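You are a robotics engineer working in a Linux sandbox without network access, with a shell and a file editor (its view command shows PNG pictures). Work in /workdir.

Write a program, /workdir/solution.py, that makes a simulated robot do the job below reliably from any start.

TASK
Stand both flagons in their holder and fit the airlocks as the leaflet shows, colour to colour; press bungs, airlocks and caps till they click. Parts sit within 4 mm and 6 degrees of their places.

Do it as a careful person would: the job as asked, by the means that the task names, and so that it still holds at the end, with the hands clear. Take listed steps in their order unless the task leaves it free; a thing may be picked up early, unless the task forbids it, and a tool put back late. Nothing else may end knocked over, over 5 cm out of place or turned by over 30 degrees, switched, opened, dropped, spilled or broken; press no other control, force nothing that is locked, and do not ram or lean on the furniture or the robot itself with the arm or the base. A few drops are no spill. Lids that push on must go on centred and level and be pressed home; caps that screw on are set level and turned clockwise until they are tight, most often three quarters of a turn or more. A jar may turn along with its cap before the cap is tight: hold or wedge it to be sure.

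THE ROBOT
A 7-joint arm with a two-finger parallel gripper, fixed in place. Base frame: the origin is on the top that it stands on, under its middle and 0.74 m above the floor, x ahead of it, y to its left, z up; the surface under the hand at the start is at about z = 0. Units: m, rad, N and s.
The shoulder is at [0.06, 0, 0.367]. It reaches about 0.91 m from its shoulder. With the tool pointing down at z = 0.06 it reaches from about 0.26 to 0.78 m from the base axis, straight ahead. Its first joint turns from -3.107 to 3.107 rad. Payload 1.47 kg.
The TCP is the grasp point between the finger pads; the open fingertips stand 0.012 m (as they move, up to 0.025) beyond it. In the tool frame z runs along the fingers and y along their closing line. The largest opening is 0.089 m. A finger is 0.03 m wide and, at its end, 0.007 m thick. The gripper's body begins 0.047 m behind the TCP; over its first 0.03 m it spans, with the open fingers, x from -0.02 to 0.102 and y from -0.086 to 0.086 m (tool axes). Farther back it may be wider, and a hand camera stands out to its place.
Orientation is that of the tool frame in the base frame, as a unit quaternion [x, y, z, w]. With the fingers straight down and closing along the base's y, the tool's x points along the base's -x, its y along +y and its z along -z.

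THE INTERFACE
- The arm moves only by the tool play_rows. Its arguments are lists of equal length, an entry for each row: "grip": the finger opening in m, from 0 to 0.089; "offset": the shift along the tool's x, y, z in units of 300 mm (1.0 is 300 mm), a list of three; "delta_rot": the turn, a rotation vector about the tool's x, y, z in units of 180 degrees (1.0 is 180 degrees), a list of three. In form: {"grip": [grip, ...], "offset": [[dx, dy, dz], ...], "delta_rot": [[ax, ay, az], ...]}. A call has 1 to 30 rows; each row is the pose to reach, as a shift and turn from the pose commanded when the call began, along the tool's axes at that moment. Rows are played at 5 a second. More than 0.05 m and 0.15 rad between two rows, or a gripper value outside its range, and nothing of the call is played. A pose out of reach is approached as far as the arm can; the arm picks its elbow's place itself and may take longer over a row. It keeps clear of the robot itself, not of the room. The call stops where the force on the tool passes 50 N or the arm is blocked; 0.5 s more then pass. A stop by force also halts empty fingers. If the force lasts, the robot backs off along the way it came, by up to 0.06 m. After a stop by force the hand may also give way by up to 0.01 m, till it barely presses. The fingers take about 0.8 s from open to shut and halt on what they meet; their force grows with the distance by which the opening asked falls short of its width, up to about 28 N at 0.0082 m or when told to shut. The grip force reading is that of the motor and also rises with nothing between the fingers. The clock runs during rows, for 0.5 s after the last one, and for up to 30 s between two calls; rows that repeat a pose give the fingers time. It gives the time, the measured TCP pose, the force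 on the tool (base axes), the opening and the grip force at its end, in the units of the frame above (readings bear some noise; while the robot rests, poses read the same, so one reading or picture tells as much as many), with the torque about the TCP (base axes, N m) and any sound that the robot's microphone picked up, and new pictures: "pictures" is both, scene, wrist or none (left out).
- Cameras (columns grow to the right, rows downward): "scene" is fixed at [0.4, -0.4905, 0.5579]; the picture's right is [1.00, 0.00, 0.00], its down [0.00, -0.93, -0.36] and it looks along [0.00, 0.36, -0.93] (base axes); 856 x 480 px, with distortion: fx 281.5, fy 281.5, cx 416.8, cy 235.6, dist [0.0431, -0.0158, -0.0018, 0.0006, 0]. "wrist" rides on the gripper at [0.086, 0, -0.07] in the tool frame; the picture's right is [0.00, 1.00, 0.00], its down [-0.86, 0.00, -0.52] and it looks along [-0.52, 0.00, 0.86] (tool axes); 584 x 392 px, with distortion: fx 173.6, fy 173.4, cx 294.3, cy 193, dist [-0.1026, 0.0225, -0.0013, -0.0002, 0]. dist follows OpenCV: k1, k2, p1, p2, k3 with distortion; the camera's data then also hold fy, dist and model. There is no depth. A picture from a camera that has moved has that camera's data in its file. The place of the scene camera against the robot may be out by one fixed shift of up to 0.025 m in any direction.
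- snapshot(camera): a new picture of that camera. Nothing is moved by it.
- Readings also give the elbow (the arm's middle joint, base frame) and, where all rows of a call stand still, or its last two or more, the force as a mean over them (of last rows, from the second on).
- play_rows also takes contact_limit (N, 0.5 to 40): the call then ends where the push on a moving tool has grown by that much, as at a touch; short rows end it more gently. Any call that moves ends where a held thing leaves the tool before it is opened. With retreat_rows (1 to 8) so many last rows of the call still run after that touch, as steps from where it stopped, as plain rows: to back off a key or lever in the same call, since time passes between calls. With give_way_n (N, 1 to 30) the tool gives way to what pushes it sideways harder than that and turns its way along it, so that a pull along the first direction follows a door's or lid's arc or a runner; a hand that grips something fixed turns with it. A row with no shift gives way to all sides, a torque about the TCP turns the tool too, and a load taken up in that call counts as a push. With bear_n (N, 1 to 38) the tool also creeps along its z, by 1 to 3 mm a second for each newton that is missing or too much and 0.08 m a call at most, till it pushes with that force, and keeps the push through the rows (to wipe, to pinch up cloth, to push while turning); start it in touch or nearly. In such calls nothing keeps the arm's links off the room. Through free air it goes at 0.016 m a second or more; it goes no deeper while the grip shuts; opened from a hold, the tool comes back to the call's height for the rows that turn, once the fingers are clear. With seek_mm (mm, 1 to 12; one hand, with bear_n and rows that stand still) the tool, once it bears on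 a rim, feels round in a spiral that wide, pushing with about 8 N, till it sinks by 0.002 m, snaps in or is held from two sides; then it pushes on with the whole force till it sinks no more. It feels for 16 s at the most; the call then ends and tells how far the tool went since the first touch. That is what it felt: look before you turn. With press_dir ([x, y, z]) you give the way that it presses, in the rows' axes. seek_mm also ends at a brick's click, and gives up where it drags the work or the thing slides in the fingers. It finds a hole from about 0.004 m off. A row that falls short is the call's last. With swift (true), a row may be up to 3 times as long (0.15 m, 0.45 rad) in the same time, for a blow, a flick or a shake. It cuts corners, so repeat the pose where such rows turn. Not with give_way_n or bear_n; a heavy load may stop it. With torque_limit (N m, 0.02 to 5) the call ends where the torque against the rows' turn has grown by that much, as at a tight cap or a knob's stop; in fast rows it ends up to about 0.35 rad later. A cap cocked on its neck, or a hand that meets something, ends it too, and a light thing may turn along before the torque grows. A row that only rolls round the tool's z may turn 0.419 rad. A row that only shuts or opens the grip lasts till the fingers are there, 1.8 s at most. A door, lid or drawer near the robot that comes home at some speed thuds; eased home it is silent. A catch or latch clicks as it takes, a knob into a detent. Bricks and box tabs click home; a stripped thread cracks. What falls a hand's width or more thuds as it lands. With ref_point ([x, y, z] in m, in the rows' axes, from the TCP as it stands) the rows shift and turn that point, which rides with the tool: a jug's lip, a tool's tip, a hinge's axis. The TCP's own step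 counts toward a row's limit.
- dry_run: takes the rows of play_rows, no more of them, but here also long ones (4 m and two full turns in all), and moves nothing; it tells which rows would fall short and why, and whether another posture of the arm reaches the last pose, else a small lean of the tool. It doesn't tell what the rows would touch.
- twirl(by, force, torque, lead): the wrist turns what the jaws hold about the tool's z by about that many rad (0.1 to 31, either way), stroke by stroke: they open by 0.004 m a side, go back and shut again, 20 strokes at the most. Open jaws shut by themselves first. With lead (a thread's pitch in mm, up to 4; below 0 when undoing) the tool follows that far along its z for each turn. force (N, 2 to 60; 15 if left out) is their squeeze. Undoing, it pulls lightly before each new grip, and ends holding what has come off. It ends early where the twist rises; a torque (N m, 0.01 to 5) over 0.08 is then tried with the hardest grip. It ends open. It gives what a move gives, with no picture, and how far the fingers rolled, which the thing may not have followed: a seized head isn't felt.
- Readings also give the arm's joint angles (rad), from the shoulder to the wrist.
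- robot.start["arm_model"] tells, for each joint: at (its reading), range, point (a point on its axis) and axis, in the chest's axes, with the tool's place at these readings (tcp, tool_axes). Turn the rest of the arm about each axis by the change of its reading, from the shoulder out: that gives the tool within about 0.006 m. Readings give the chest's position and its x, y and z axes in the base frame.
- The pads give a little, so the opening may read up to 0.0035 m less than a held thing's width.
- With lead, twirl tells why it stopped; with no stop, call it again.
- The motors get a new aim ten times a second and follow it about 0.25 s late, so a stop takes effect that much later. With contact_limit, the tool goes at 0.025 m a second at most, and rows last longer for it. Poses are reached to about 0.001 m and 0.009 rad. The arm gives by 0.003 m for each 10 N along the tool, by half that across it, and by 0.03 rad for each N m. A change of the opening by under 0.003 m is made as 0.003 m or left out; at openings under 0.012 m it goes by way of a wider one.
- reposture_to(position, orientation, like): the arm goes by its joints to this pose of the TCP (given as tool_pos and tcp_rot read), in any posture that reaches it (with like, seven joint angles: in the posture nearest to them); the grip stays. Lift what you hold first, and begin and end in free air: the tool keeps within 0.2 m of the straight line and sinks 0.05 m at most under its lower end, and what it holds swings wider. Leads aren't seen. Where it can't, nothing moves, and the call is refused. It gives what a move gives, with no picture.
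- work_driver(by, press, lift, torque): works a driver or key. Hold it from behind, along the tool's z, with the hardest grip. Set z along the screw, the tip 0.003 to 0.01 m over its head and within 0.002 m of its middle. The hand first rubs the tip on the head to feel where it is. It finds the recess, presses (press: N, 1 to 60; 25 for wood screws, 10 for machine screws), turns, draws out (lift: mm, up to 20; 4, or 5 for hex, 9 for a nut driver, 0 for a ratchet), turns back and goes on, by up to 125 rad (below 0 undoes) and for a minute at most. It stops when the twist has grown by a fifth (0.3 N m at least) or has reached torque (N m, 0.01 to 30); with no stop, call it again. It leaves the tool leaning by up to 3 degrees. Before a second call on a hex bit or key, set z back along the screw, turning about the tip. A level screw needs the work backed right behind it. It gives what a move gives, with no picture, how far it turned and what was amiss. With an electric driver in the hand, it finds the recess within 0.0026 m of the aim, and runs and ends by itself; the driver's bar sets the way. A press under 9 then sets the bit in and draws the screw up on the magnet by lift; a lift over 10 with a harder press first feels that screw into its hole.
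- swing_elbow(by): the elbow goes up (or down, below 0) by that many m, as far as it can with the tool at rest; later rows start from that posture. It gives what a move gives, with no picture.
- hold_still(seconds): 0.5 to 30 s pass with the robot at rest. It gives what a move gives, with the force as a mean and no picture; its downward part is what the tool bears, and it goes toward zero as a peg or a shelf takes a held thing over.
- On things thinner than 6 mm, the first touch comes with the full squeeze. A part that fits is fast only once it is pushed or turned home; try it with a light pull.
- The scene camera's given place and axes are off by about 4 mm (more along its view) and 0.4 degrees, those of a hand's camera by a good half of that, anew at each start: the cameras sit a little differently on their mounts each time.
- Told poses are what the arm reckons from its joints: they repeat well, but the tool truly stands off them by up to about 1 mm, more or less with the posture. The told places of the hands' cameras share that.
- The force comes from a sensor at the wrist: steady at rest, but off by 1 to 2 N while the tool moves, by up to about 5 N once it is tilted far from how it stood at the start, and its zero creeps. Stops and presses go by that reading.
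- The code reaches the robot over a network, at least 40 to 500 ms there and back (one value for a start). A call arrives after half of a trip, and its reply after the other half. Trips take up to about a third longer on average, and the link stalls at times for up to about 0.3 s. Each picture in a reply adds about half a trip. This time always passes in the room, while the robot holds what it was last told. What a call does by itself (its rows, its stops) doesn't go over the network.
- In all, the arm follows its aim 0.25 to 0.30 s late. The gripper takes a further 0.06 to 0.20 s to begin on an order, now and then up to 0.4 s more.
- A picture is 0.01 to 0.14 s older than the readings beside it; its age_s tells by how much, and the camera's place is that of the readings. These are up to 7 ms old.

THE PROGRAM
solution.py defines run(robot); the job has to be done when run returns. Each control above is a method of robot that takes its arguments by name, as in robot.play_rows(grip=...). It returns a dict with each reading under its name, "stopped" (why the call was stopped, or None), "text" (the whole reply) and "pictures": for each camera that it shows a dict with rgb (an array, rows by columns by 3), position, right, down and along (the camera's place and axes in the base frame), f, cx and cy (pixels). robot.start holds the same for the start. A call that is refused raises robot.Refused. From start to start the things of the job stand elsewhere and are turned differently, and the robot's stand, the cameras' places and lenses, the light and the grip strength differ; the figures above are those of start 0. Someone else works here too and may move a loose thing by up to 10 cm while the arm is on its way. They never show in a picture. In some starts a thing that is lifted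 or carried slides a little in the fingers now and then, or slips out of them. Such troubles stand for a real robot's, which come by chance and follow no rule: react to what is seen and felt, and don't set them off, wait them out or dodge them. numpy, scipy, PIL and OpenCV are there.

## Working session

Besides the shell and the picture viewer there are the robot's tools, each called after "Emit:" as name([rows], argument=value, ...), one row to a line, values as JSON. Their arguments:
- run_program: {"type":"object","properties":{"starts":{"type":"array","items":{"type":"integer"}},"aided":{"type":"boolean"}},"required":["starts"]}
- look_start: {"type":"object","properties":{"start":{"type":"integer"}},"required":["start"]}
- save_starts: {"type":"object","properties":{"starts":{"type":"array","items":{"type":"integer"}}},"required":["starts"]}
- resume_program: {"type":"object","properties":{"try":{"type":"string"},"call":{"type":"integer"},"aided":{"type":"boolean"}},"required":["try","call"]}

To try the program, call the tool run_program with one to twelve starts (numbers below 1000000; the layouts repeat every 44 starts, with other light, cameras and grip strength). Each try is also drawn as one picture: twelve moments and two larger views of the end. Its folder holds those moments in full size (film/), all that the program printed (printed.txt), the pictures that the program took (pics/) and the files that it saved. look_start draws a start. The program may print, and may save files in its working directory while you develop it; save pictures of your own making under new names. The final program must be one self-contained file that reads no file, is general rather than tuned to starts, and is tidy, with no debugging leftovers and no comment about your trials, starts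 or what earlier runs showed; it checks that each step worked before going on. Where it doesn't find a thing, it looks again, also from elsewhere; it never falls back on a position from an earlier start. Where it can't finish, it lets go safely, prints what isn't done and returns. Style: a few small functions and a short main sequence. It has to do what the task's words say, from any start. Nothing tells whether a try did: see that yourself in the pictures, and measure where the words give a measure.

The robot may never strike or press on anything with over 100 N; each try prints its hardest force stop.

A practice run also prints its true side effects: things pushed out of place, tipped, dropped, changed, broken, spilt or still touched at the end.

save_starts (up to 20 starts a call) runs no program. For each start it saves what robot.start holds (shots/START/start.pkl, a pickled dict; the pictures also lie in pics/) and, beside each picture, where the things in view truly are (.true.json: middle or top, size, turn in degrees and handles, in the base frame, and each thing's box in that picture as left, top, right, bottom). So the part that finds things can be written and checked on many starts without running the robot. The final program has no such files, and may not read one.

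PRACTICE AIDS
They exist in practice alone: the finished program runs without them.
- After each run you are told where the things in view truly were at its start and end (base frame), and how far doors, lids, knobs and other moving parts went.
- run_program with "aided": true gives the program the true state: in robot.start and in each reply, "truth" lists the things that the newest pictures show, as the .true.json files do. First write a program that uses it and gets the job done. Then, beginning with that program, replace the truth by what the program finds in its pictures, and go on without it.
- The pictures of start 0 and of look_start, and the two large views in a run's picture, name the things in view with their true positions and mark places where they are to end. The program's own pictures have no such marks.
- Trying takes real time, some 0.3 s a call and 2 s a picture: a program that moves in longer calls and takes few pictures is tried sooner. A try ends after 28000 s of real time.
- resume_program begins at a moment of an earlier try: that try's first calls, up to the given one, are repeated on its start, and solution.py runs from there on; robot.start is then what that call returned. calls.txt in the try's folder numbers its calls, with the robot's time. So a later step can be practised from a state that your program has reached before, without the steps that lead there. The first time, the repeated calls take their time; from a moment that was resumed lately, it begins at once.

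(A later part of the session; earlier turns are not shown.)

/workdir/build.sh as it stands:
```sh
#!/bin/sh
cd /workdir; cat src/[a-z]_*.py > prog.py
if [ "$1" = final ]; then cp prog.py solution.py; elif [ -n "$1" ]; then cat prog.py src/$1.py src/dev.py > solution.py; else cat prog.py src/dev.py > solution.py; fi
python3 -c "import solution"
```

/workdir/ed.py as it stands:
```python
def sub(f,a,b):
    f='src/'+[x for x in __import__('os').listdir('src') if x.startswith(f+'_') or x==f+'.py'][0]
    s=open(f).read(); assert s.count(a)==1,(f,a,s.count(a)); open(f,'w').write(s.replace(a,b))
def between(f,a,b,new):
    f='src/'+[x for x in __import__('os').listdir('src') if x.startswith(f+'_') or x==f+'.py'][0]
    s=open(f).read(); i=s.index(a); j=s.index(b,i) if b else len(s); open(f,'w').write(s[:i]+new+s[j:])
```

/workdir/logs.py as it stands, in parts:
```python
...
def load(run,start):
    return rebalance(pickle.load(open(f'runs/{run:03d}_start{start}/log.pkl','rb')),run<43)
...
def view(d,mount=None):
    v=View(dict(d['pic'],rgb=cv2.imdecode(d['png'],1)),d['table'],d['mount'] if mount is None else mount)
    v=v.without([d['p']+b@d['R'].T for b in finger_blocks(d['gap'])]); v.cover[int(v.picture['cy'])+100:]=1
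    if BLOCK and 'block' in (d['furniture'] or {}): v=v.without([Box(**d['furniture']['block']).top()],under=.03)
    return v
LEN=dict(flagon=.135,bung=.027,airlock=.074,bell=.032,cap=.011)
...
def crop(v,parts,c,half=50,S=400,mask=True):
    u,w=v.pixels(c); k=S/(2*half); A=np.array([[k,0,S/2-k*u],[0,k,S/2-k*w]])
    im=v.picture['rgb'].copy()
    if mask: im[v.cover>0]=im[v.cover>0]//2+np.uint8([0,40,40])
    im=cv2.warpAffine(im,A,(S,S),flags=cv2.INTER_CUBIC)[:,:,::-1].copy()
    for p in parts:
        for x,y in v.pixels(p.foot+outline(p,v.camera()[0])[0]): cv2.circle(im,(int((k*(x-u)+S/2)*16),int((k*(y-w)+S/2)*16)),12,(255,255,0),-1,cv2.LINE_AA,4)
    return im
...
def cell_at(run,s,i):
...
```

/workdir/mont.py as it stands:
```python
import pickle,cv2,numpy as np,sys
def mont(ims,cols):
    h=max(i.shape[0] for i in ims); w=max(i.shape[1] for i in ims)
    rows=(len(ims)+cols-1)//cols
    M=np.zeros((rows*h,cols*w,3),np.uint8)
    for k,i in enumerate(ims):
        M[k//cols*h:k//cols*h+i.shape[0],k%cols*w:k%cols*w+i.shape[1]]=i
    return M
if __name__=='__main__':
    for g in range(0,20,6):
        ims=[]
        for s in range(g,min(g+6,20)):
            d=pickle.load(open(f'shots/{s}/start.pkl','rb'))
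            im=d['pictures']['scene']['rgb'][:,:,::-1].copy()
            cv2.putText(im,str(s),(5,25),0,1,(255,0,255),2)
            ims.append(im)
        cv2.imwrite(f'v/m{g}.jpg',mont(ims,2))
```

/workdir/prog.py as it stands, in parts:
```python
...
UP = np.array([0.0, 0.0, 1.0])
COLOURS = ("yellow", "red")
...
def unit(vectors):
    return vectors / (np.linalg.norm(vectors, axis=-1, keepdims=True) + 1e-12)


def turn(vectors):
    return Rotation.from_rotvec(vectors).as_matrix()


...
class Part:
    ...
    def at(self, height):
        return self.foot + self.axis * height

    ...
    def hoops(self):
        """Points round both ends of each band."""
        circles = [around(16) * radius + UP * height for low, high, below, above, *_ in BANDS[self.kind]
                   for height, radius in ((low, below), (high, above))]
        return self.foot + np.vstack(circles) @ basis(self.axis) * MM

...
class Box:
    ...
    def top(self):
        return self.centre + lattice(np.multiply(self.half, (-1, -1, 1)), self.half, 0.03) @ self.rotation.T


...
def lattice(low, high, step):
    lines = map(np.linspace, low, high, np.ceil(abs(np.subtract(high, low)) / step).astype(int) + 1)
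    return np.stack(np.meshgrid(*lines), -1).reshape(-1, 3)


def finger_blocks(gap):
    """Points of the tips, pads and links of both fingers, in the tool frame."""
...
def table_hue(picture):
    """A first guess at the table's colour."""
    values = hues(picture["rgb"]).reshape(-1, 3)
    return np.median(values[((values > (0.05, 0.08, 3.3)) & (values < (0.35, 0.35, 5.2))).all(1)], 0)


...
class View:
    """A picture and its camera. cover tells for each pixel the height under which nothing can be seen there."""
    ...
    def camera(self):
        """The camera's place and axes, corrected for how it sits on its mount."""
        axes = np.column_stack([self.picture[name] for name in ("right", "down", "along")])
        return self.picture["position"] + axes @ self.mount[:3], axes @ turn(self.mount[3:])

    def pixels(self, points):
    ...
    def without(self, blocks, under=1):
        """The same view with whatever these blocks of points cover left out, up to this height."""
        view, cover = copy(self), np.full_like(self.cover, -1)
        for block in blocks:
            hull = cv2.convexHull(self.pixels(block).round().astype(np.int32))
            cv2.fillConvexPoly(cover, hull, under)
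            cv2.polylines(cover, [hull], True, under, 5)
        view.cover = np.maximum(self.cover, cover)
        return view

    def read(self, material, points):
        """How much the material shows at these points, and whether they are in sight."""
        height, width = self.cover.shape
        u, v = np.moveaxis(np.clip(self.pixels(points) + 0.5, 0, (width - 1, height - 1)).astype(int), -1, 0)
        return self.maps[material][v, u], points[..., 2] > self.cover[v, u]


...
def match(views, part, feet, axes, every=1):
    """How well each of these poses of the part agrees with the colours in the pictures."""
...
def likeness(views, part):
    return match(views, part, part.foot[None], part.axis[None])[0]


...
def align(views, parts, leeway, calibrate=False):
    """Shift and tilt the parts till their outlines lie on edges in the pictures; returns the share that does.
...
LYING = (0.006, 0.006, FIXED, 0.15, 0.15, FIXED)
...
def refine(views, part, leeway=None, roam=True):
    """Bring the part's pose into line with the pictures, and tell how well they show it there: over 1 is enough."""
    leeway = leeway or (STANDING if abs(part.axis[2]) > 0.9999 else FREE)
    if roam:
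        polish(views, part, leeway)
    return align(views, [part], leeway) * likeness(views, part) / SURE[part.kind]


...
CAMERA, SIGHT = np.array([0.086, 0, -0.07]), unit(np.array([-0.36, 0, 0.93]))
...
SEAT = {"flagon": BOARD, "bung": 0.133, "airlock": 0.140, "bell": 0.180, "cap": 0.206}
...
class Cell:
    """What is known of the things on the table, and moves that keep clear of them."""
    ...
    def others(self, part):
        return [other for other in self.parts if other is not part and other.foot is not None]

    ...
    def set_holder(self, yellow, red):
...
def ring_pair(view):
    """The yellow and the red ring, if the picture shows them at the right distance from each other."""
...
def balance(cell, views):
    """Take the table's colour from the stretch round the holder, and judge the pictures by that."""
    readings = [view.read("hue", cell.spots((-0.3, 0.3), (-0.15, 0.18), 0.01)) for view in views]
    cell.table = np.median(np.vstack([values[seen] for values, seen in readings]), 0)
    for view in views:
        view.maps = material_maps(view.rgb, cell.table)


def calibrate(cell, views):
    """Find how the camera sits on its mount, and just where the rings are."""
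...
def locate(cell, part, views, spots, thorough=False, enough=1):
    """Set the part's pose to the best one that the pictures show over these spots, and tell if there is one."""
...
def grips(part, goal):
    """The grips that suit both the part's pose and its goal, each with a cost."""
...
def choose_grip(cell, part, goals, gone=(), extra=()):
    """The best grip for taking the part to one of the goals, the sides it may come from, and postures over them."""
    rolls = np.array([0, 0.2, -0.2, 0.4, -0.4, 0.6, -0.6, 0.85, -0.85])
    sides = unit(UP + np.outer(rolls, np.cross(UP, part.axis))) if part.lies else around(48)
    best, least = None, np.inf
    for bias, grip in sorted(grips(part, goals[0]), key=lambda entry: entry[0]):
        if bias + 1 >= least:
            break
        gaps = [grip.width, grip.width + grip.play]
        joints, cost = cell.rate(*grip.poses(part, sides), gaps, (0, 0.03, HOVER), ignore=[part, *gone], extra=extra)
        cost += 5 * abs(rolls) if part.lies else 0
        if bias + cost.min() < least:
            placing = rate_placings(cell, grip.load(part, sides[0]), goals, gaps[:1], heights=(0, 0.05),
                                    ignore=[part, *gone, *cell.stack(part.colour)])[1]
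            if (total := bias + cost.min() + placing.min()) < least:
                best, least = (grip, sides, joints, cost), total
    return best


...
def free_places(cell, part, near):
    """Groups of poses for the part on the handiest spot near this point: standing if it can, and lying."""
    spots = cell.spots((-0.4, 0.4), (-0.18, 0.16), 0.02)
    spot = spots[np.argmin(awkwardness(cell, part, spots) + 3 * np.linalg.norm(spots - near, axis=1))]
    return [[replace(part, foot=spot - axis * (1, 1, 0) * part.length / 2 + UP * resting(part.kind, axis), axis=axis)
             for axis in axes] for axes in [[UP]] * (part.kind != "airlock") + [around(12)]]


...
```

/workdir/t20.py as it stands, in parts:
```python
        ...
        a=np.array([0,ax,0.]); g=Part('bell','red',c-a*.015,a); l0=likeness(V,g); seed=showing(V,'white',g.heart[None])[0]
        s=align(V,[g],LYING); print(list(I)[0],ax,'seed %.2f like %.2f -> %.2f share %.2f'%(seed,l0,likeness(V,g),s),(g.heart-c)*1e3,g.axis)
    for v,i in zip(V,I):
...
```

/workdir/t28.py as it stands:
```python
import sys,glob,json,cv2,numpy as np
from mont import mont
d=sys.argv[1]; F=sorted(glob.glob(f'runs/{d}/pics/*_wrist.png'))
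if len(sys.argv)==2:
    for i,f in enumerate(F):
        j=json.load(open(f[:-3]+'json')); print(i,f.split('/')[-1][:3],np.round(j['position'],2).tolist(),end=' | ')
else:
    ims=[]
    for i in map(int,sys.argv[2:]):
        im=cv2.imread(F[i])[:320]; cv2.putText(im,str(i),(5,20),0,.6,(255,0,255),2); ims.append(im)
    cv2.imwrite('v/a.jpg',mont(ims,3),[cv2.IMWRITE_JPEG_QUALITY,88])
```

View /workdir/v/a.jpg

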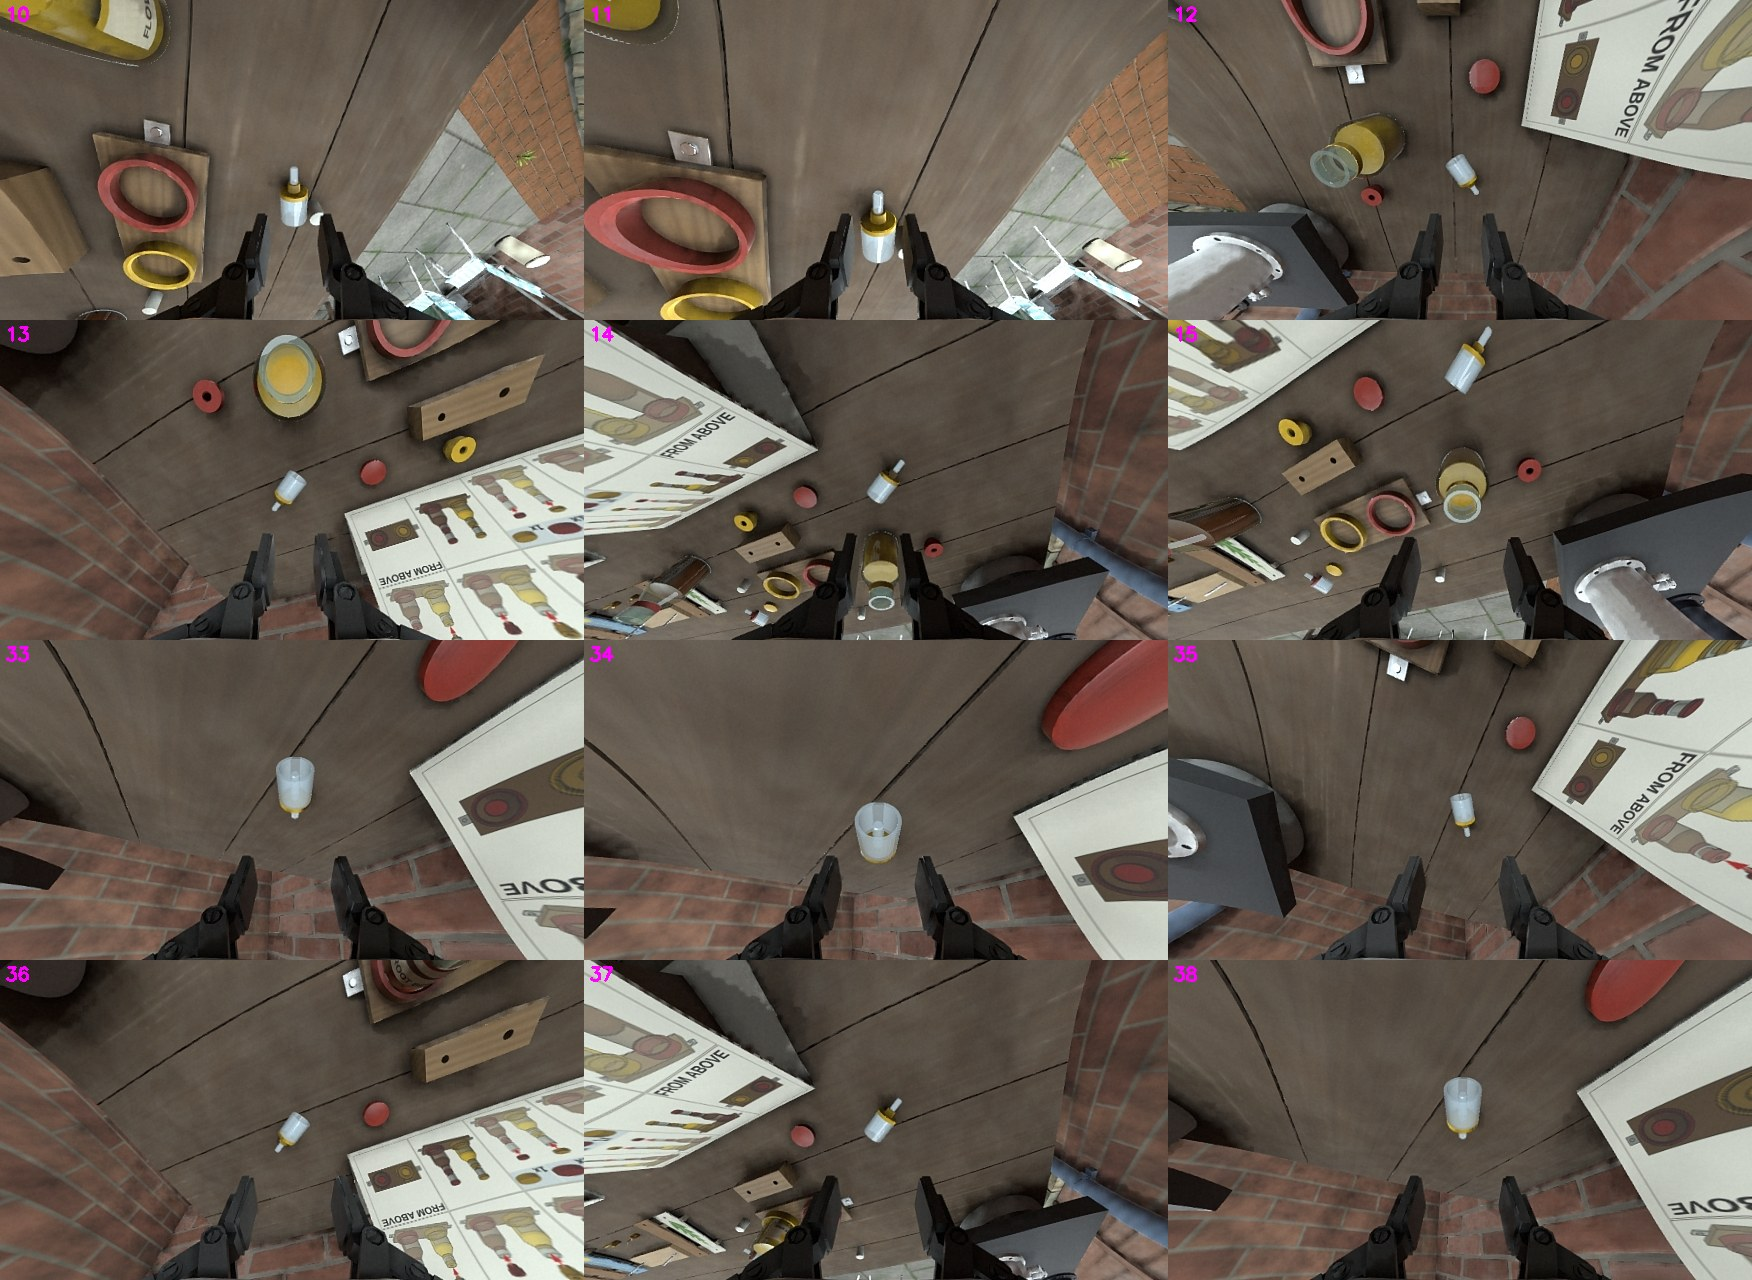

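```bash
cd /workdir && cat runs/050_start765705/pics/199_wrist.json | tr -d ' \n' | cut -c1-700; echo; cat > clean.py <<'E'
"rebuild views from the pictures of a clean run"
from logs import *
import json
def pics(d):
    out=[]
    for f in sorted(glob.glob(f'runs/{d}/pics/*_wrist.png')):
        j=json.load(open(f[:-3]+'json')); p={k:(np.array(v) if isinstance(v,list) else v) for k,v in j.items()}; p['rgb']=cv2.imread(f)[:,:,::-1].copy()
        p.setdefault('f',p.get('fx')); out.append(p)
    return out
def pose(p):
    A=np.column_stack([p['right'],p['down'],p['along']]); T=np.column_stack([[0,1,0],[-.856,0,-.517],[-.517,0,.856]]); R=A@np.linalg.inv(T)
    return p['position']-R@CAMERA,R
def make(p,c,gap=.056):
    t,R=pose(p); v=View(p,c.table,c.mount); v.cover[int(p['cy'])+100:]=1
    return v.without([t+b@R.T for b in finger_blocks(gap)])
def surveyed(d):
    P=pics(d); c=Cell.__new__(Cell); c.table=table_hue(P[0]); c.mount=np.zeros(6); c.furniture={}; c.done=[]; c.backdrop=[]; c.setbacks=0
    c.parts=[Part(k,col) for k in SEAT for col in COLOURS]; c.set_holder(*ring_pair(make(P[1],c,.089)))
    V=[make(p,c,.089) for p in P[2:10]]; balance(c,V); calibrate(c,V); return c,P,V
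E
cat > t40.py <<'E'
from clean import *
c,P,V=surveyed('050_start765705'); print('mount',c.mount*1e3)
part=c.parts[4]; W=[make(P[i],c) for i in (35,36,37)]
locate(c,part,W,np.array([.178,-.4,0])+lattice((-.1,-.1,0),(.1,.1,0),.005),thorough=True); print(part.at(.037)*1e3,part.axis)
start=replace(part); ims=[]
for a in (33,38,43,53,58,63,73,78):
    part=replace(start)
    for i in (a,a+1):
        v=make(P[i],c); G=[replace(part),replace(part)]; S=[refine([v],g,LYING,r) for g,r in zip(G,(False,True))]
        M=np.linalg.norm([g.heart-part.heart for g in G],axis=1)
        print(i,'off-axis %.0f'%np.degrees(np.arccos(unit(v.camera()[0]-part.heart)@part.axis)),'scores',np.round(S,2),'moves',(M*1e3).round(1),'like %.2f'%likeness([v],G[0]),'share %.2f'%align([v],[replace(G[0])],LYING))
        if a<44: ims.append(crop(v,[G[0]],part.heart,45))
        if i==a: part=G[0]
cv2.imwrite('v/a.jpg',mont(ims,3))
E
timeout 500 python3 t40.py
```

```text
{"position":[0.2954,-0.3254,0.0886],"right":[0.5361,-0.8441,0.0062],"down":[-0.4279,-0.2655,0.864],"along":[-0.7276,-0.4658,-0.5035],"f":173.6,"cx":294.3,"cy":193.0,"fy":173.4,"dist":[-0.1026,0.0225,-0.0013,-0.0002,0],"model":"radial","age_s":0.046}

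mount [ 0.799 -2.273 -3.292 -4.804 -0.751 -3.918]
[ 179.687 -399.219   17.091] [0.844 0.536 0.015]
33 off-axis 45 scores [3.91 3.91] moves [0.7 0.7] like 0.84 share 0.84
34 off-axis 29 scores [3.4 3.4] moves [0.2 0.3] like 0.74 share 0.83
38 off-axis 45 scores [4.3  4.28] moves [0.7 0.7] like 0.90 share 0.86
39 off-axis 29 scores [3.58 3.53] moves [0.3 0.4] like 0.76 share 0.84
43 off-axis 45 scores [3.92 3.92] moves [0.9 0.9] like 0.89 share 0.80
44 off-axis 29 scores [3.54 3.51] moves [0.1 0.2] like 0.77 share 0.83
53 off-axis 44 scores [4.21 4.16] moves [1.3 1.3] like 0.88 share 0.86
54 off-axis 28 scores [3.56 3.55] moves [0.4 0.5] like 0.74 share 0.86
58 off-axis 41 scores [4.01 4.05] moves [1. 1.] like 0.89 share 0.82
59 off-axis 26 scores [3.39 3.46] moves [0.3 0.3] like 0.71 share 0.85
63 off-axis 44 scores [4.52 4.5 ] moves [1. 1.] like 0.92 share 0.88
64 off-axis 28 scores [3.38 3.34] moves [0.1 0.1] like 0.73 share 0.84
73 off-axis 44 scores [4.37 4.39] moves [0.9 1. ] like 0.91 share 0.86
74 off-axis 28 scores [3.59 3.6 ] moves [0.1 0.1] like 0.77 share 0.84
78 off-axis 42 scores [3.99 3.99] moves [1.1 1.2] like 0.89 share 0.81
79 off-axis 27 scores [3.31 3.33] moves [0.4 0.4] like 0.71 share 0.84
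```

```bash
cd /workdir && cat > t40.py <<'E'
from clean import *
c,P,V=surveyed('050_start765705')
part=c.parts[4]; W=[make(P[i],c) for i in (35,36,37)]
locate(c,part,W,np.array([.178,-.4,0])+lattice((-.1,-.1,0),(.1,.1,0),.005),thorough=True)
tall=[Part(k,col,c.rings[col].foot*(1,1,0)+UP*SEAT[k],UP) for k in ('flagon','bung') for col in COLOURS]
for i in (33,34,38,39,43,44,53,54,58,59,63,64,73,74,78,79):
    v=make(P[i],c); eye,ax=v.camera(); w=v.without([t.hoops() for t in tall])
    print(i,'masked %.2f -> %.2f'%((v.cover>0).mean(),(w.cover>0).mean()),'depth of red flagon points %.3f..%.3f'%tuple(np.percentile((tall[1].hoops()-eye)@ax[:,2],[0,100])),'score %.2f'%refine([w],replace(part),LYING,False))
E
timeout 500 python3 t40.py
```

```text
33 masked 0.32 -> 0.32 depth of red flagon points -0.131..-0.016 score 3.91
34 masked 0.32 -> 1.00 depth of red flagon points -0.158..-0.043 score 0.00
38 masked 0.32 -> 0.32 depth of red flagon points -0.131..-0.015 score 4.30
39 masked 0.32 -> 0.80 depth of red flagon points -0.158..-0.043 score 0.00
43 masked 0.32 -> 0.32 depth of red flagon points -0.131..-0.015 score 3.92
44 masked 0.32 -> 1.00 depth of red flagon points -0.158..-0.042 score 0.00
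53 masked 0.32 -> 0.32 depth of red flagon points -0.133..-0.019 score 4.21
54 masked 0.32 -> 1.00 depth of red flagon points -0.160..-0.046 score 0.00
58 masked 0.32 -> 0.32 depth of red flagon points -0.122..-0.009 score 4.01
59 masked 0.32 -> 1.00 depth of red flagon points -0.147..-0.033 score 0.00
63 masked 0.32 -> 0.32 depth of red flagon points -0.133..-0.019 score 4.52
64 masked 0.32 -> 0.70 depth of red flagon points -0.159..-0.045 score 0.00
73 masked 0.32 -> 0.32 depth of red flagon points -0.132..-0.018 score 4.37
74 masked 0.32 -> 1.00 depth of red flagon points -0.159..-0.045 score 0.00
78 masked 0.32 -> 0.32 depth of red flagon points -0.119..-0.004 score 3.99
79 masked 0.32 -> 0.82 depth of red flagon points -0.145..-0.030 score 0.00
```

```bash
cd /workdir && python3 - <<'E'
from ed import *
sub('b','''        view, cover = copy(self), np.full_like(self.cover, -1)
        for block in blocks:
            hull = cv2.convexHull(self.pixels(block).round().astype(np.int32))
            cv2.fillConvexPoly(cover, hull, under)
            cv2.polylines(cover, [hull], True, under, 5)
''','''        view, cover, (eye, axes) = copy(self), np.full_like(self.cover, -1), self.camera()
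        for block in blocks:
            if len(ahead := block[(block - eye) @ axes[:, 2] > 0]):
                hull = cv2.convexHull(self.pixels(ahead).round().astype(np.int32))
                cv2.fillConvexPoly(cover, hull, under)
                cv2.polylines(cover, [hull], True, under, 5)
''')
E
cat src/[a-z]_*.py > prog.py; timeout 500 python3 t40.py | cut -c1-90; python3 t28.py 050_start903431 | cut -c1-1500
```

```text
33 masked 0.32 -> 0.32 depth of red flagon points -0.131..-0.016 score 3.91
34 masked 0.32 -> 0.32 depth of red flagon points -0.158..-0.043 score 3.44
38 masked 0.32 -> 0.32 depth of red flagon points -0.131..-0.015 score 4.30
39 masked 0.32 -> 0.32 depth of red flagon points -0.158..-0.043 score 3.58
43 masked 0.32 -> 0.32 depth of red flagon points -0.131..-0.015 score 3.92
44 masked 0.32 -> 0.32 depth of red flagon points -0.158..-0.042 score 3.54
53 masked 0.32 -> 0.32 depth of red flagon points -0.133..-0.019 score 4.21
54 masked 0.32 -> 0.32 depth of red flagon points -0.160..-0.046 score 3.56
58 masked 0.32 -> 0.32 depth of red flagon points -0.122..-0.009 score 4.01
59 masked 0.32 -> 0.32 depth of red flagon points -0.147..-0.033 score 3.38
63 masked 0.32 -> 0.32 depth of red flagon points -0.133..-0.019 score 4.52
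64 masked 0.32 -> 0.32 depth of red flagon points -0.159..-0.045 score 3.38
73 masked 0.32 -> 0.32 depth of red flagon points -0.132..-0.018 score 4.37
74 masked 0.32 -> 0.32 depth of red flagon points -0.159..-0.045 score 3.59
78 masked 0.32 -> 0.32 depth of red flagon points -0.119..-0.004 score 3.99
79 masked 0.32 -> 0.32 depth of red flagon points -0.145..-0.030 score 3.31
0 000 [0.34, -0.18, 0.38] | 1 002 [0.34, -0.18, 0.45] | 2 008 [0.69, -0.16, 0.37] | 3 013 [0.54, -0.38, 0.34] | 4 017 [0.4, -0.21, 0.28] | 5 021 [0.31, -0.02, 0.36] | 6 027 [0.43, -0.01, 0.34] | 7 031 [0.42, 0.12, 0.37] | 8 035 [0.55, -0.06, 0.28] | 9 039 [0.57, -0.23, 0.34] | 10 043 [0.58, -0.16, 0.2] | 11 046 [0.58, -0.16, 0.14] | 12 061 [0.57, -0.36, 0.28] | 13 065 [0.47, -0.25, 0.28] | 14 070 [0.43, -0.46, 0.28] | 15 074 [0.7, -0.49, 0.33] | 16 076 [0.7, -0.49, 0.28] | 17 084 [0.44, -0.13, 0.31] | 18 094 [0.44, -0.13, 0.3] | 19 098 [0.37, -0.04, 0.29] | 20 101 [0.37, -0.04, 0.24] | 21 109 [0.55, -0.27, 0.27] | 22 116 [0.55, -0.27, 0.26] | 23 122 [0.46, 0.23, 0.2] | 24 124 [0.46, 0.23, 0.15] | 25 132 [0.46, -0.18, 0.29] | 26 141 [0.46, -0.18, 0.3] | 27 154 [0.46, -0.18, 0.3] | 28 158 [0.38, -0.39, 0.2] | 29 160 [0.38, -0.39, 0.15] | 30 167 [0.6, -0.23, 0.29] | 31 176 [0.6, -0.23, 0.3] | 32 190 [0.6, -0.23, 0.3] | 33 195 [0.46, -0.39, 0.23] | 34 198 [0.46, -0.39, 0.17] | 35 210 [0.52, -0.35, 0.28] | 36 212 [0.42, -0.28, 0.28] | 37 216 [0.42, -0.5, 0.28] | 38 220 [0.69, -0.16, 0.37] | 39 224 [0.54, -0.39, 0.34] | 40 227 [0.4, -0.22, 0.28] | 41 230 [0.31, -0.02, 0.36] | 42 235 [0.48, -0.01, 0.34] | 43 238 [0.38, 0.15, 0.37] | 44 241 [0.59, -0.14, 0.28] | 45 243 [0.57, -0.23, 0.34] | 46 246 [0.51, -0.05, 0.28] | 47 250 [0.39, -0.02, 0.3] | 48 255 [0.36, -0.15, 0.28] | 49 260 [0.52, -0.1, 0.42] | 50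 262 [0.47, -0.02, 0.42] | 51 266 [0.4, -0.18, 0.42] | 52 270 [0.69, -0.16, 0.37
```

View /workdir/runs/050_start903431/film.png

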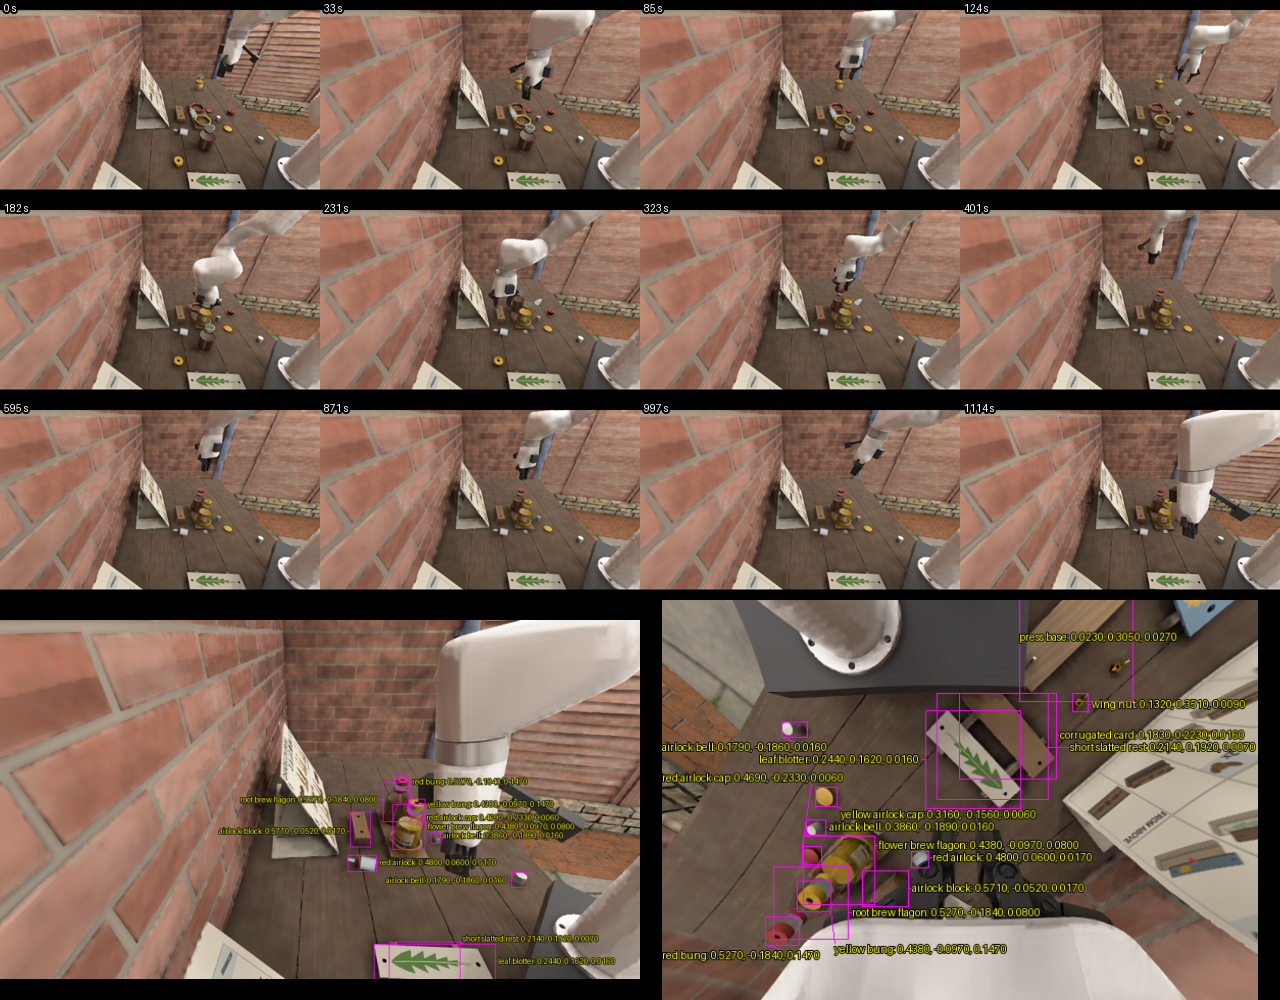

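```bash
cd /workdir && cat > t41.py <<'E'
"'not where it was' alarms: had the part truly moved?"
from logs import *
import re
for f in sorted(glob.glob('runs/0[34]*/trace.txt')):
    run=int(f[5:8]); s=int(f.split('start')[1].split('/')[0])
    if run<39 or run in (41,46,47): continue
    T=open(f).read().splitlines(); L=None
    for n,l in enumerate(T):
        m=re.match(r'!! pick the (\w+) (\w+) is not where',l)
        if not m: continue
        L=L or pickle.load(open(f[:-9]+'log.pkl','rb'))
        i=[int(x.split()[1]) for x in T[:n] if x.startswith('LOOK')][-1]; d=L[i]
        p=[Part(**q) for q in d['parts'] if q['kind']==m[2] and q['colour']==m[1]][0]
        X=[x for x in d['truth'] or [] if x['name'].endswith(p.kind) and (p.kind=='bell' or (x['name'][0]=='r')==(p.colour=='red'))]
        e=min([np.linalg.norm(p.at(LEN[p.kind]/2)-x['centre'])*1e3 for x in X],default=-1)
        if e<15: print(run,s,i,p,'true offset %.1f'%e,'second' if L[i-1]['tag'][0]=='close_in' else 'first','|',T[n-2][:100],'|',T[n-1][7:60])
        else: print('moved %.0f'%e,end='; ')
E
timeout 560 python3 t41.py | cut -c1-420
```

```text
moved 53; moved 70; moved 71; moved 89; moved 89; 42 92461 28 red flagon true offset 4.1 first | refine red flagon n1 0.9 foot [ 770.9 -445.3    0. ] tilt 0.0 err [-0.1  0.7 -0.5] truetilt 0 | red flagon n1 0.9 foot [ 770.9 -445.4    0. ] tilt 0.
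42 92461 147 red bell true offset 1.7 second | refine red bell n1 0.3 foot [ 510.9 -345.7   12. ] tilt 88.5 err [ 0.6 -1.7  1.4] truetilt 90 | red bell n1 0.2 foot [ 514.6 -345.    12. ] tilt 88.6
moved 59; moved 58; 43 92461 33 yellow airlock true offset 1.5 second | refine yellow airlock n1 0.0 foot [ 149.3 -419.2   16.5] tilt 89.0 err [0.9 0.5 1.1] truetilt 90 | yellow airlock n1 0.0 foot [ 149.3 -419.2   16.5] til
moved 81; moved 66; moved 62; moved 61; moved 191; moved 56; moved 99; 48 964888 133 yellow cap true offset -1.0 first | refine yellow cap n1 0.9 foot [ 132.9 -487.8    5.8] tilt 10.9  | yellow cap n1 0.3 foot [ 133.  -491.8    5.8] tilt 10
48 964888 144 yellow cap true offset -1.0 first | refine yellow cap n1 0.0 foot [ 242.4 -523.7   32.5] tilt 87.6  | yellow cap n1 0.4 foot [ 247.3 -519.4   32.5] tilt 86
moved 100; moved 98; 
```

```bash
cd /workdir && python3 - <<'E'
from ed import *
sub('g','''    """The best grip for taking the part to one of the goals, the sides it may come from, and postures over them."""
''','''    """The best grip for taking the part to one of the goals, the sides it may come from, and postures over them.

    Repeated setbacks give the lesser grips a turn."""
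''')
sub('g','''    best, least = None, np.inf
    for bias, grip in sorted(grips(part, goals[0]), key=lambda entry: entry[0]):
''','''    best, least, variety = None, np.inf, 2 * max(cell.setbacks - 1, 0)
    options = [(bias + variety * cell.luck.random(), grip) for bias, grip in grips(part, goals[0])]
    for bias, grip in sorted(options, key=lambda entry: entry[0]):
''')
E
cat src/[a-z]_*.py > prog.py; cat > t42.py <<'E'
from logs import *
cell,L=cell_at(43,92461,33); part=cell.parts[4]
v=view(L[33]).without([o.hoops() for o in cell.others(part) if o.top[2]>part.heart[2]+.04]); print('earlier alarm now scores %.1f'%refine([v],replace(part),LYING,False))
for k in (4,6,8):
    part=cell.parts[k]; done=list(cell.done)
    for cell.setbacks in range(8):
        g=choose_grip(cell,part,[replace(part,foot=cell.rings['yellow'].foot*(1,1,0)+UP*SEAT[part.kind],axis=UP)]) if k==4 else choose_grip(cell,part,free_places(cell,part,part.heart)[0])
        print(part if not cell.setbacks else '',g and '%.0f/%d/%.0f/%.0f'%(np.degrees(g[0].lean),g[0].flip,g[0].low*1e3,g[0].play*1e3),end=' ')
    print()
E
timeout 500 python3 t42.py
```

```text
earlier alarm now scores 3.3
yellow airlock 60/1/40/22  60/1/40/22  60/1/40/22  60/1/40/22  60/1/40/22  60/-1/40/22  60/1/54/22  60/1/54/10 
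yellow bell 0/1/20/22  0/1/20/22  0/1/20/22  15/-1/20/22  0/1/20/22  0/1/20/22  15/-1/20/22  15/-1/20/22 
yellow cap 0/1/2/22  0/1/2/22  15/-1/2/22  0/1/2/22  15/1/2/10  0/1/2/22  30/-1/2/22  0/1/2/22 
```

```bash
cd /workdir && ./build.sh && rm -rf src_bak11 && cp -r src src_bak11 && awk 'length>120' prog.py | wc -l && python3 -c "
import random,glob
used={int(f.split('start')[1]) for f in glob.glob('runs/*_start*')}
r=random.SystemRandom(); out=[765705]
for lay in [3,7,20,25,27,28,29,30,2,26,43]:
    while (s:=r.randrange(1000,22000)*44+lay) in used: pass
    out.append(s)
print(out)"
```

```text
0
[765705, 691023, 888059, 932512, 354665, 355371, 45832, 78041, 69726, 177146, 431182, 928443]
```

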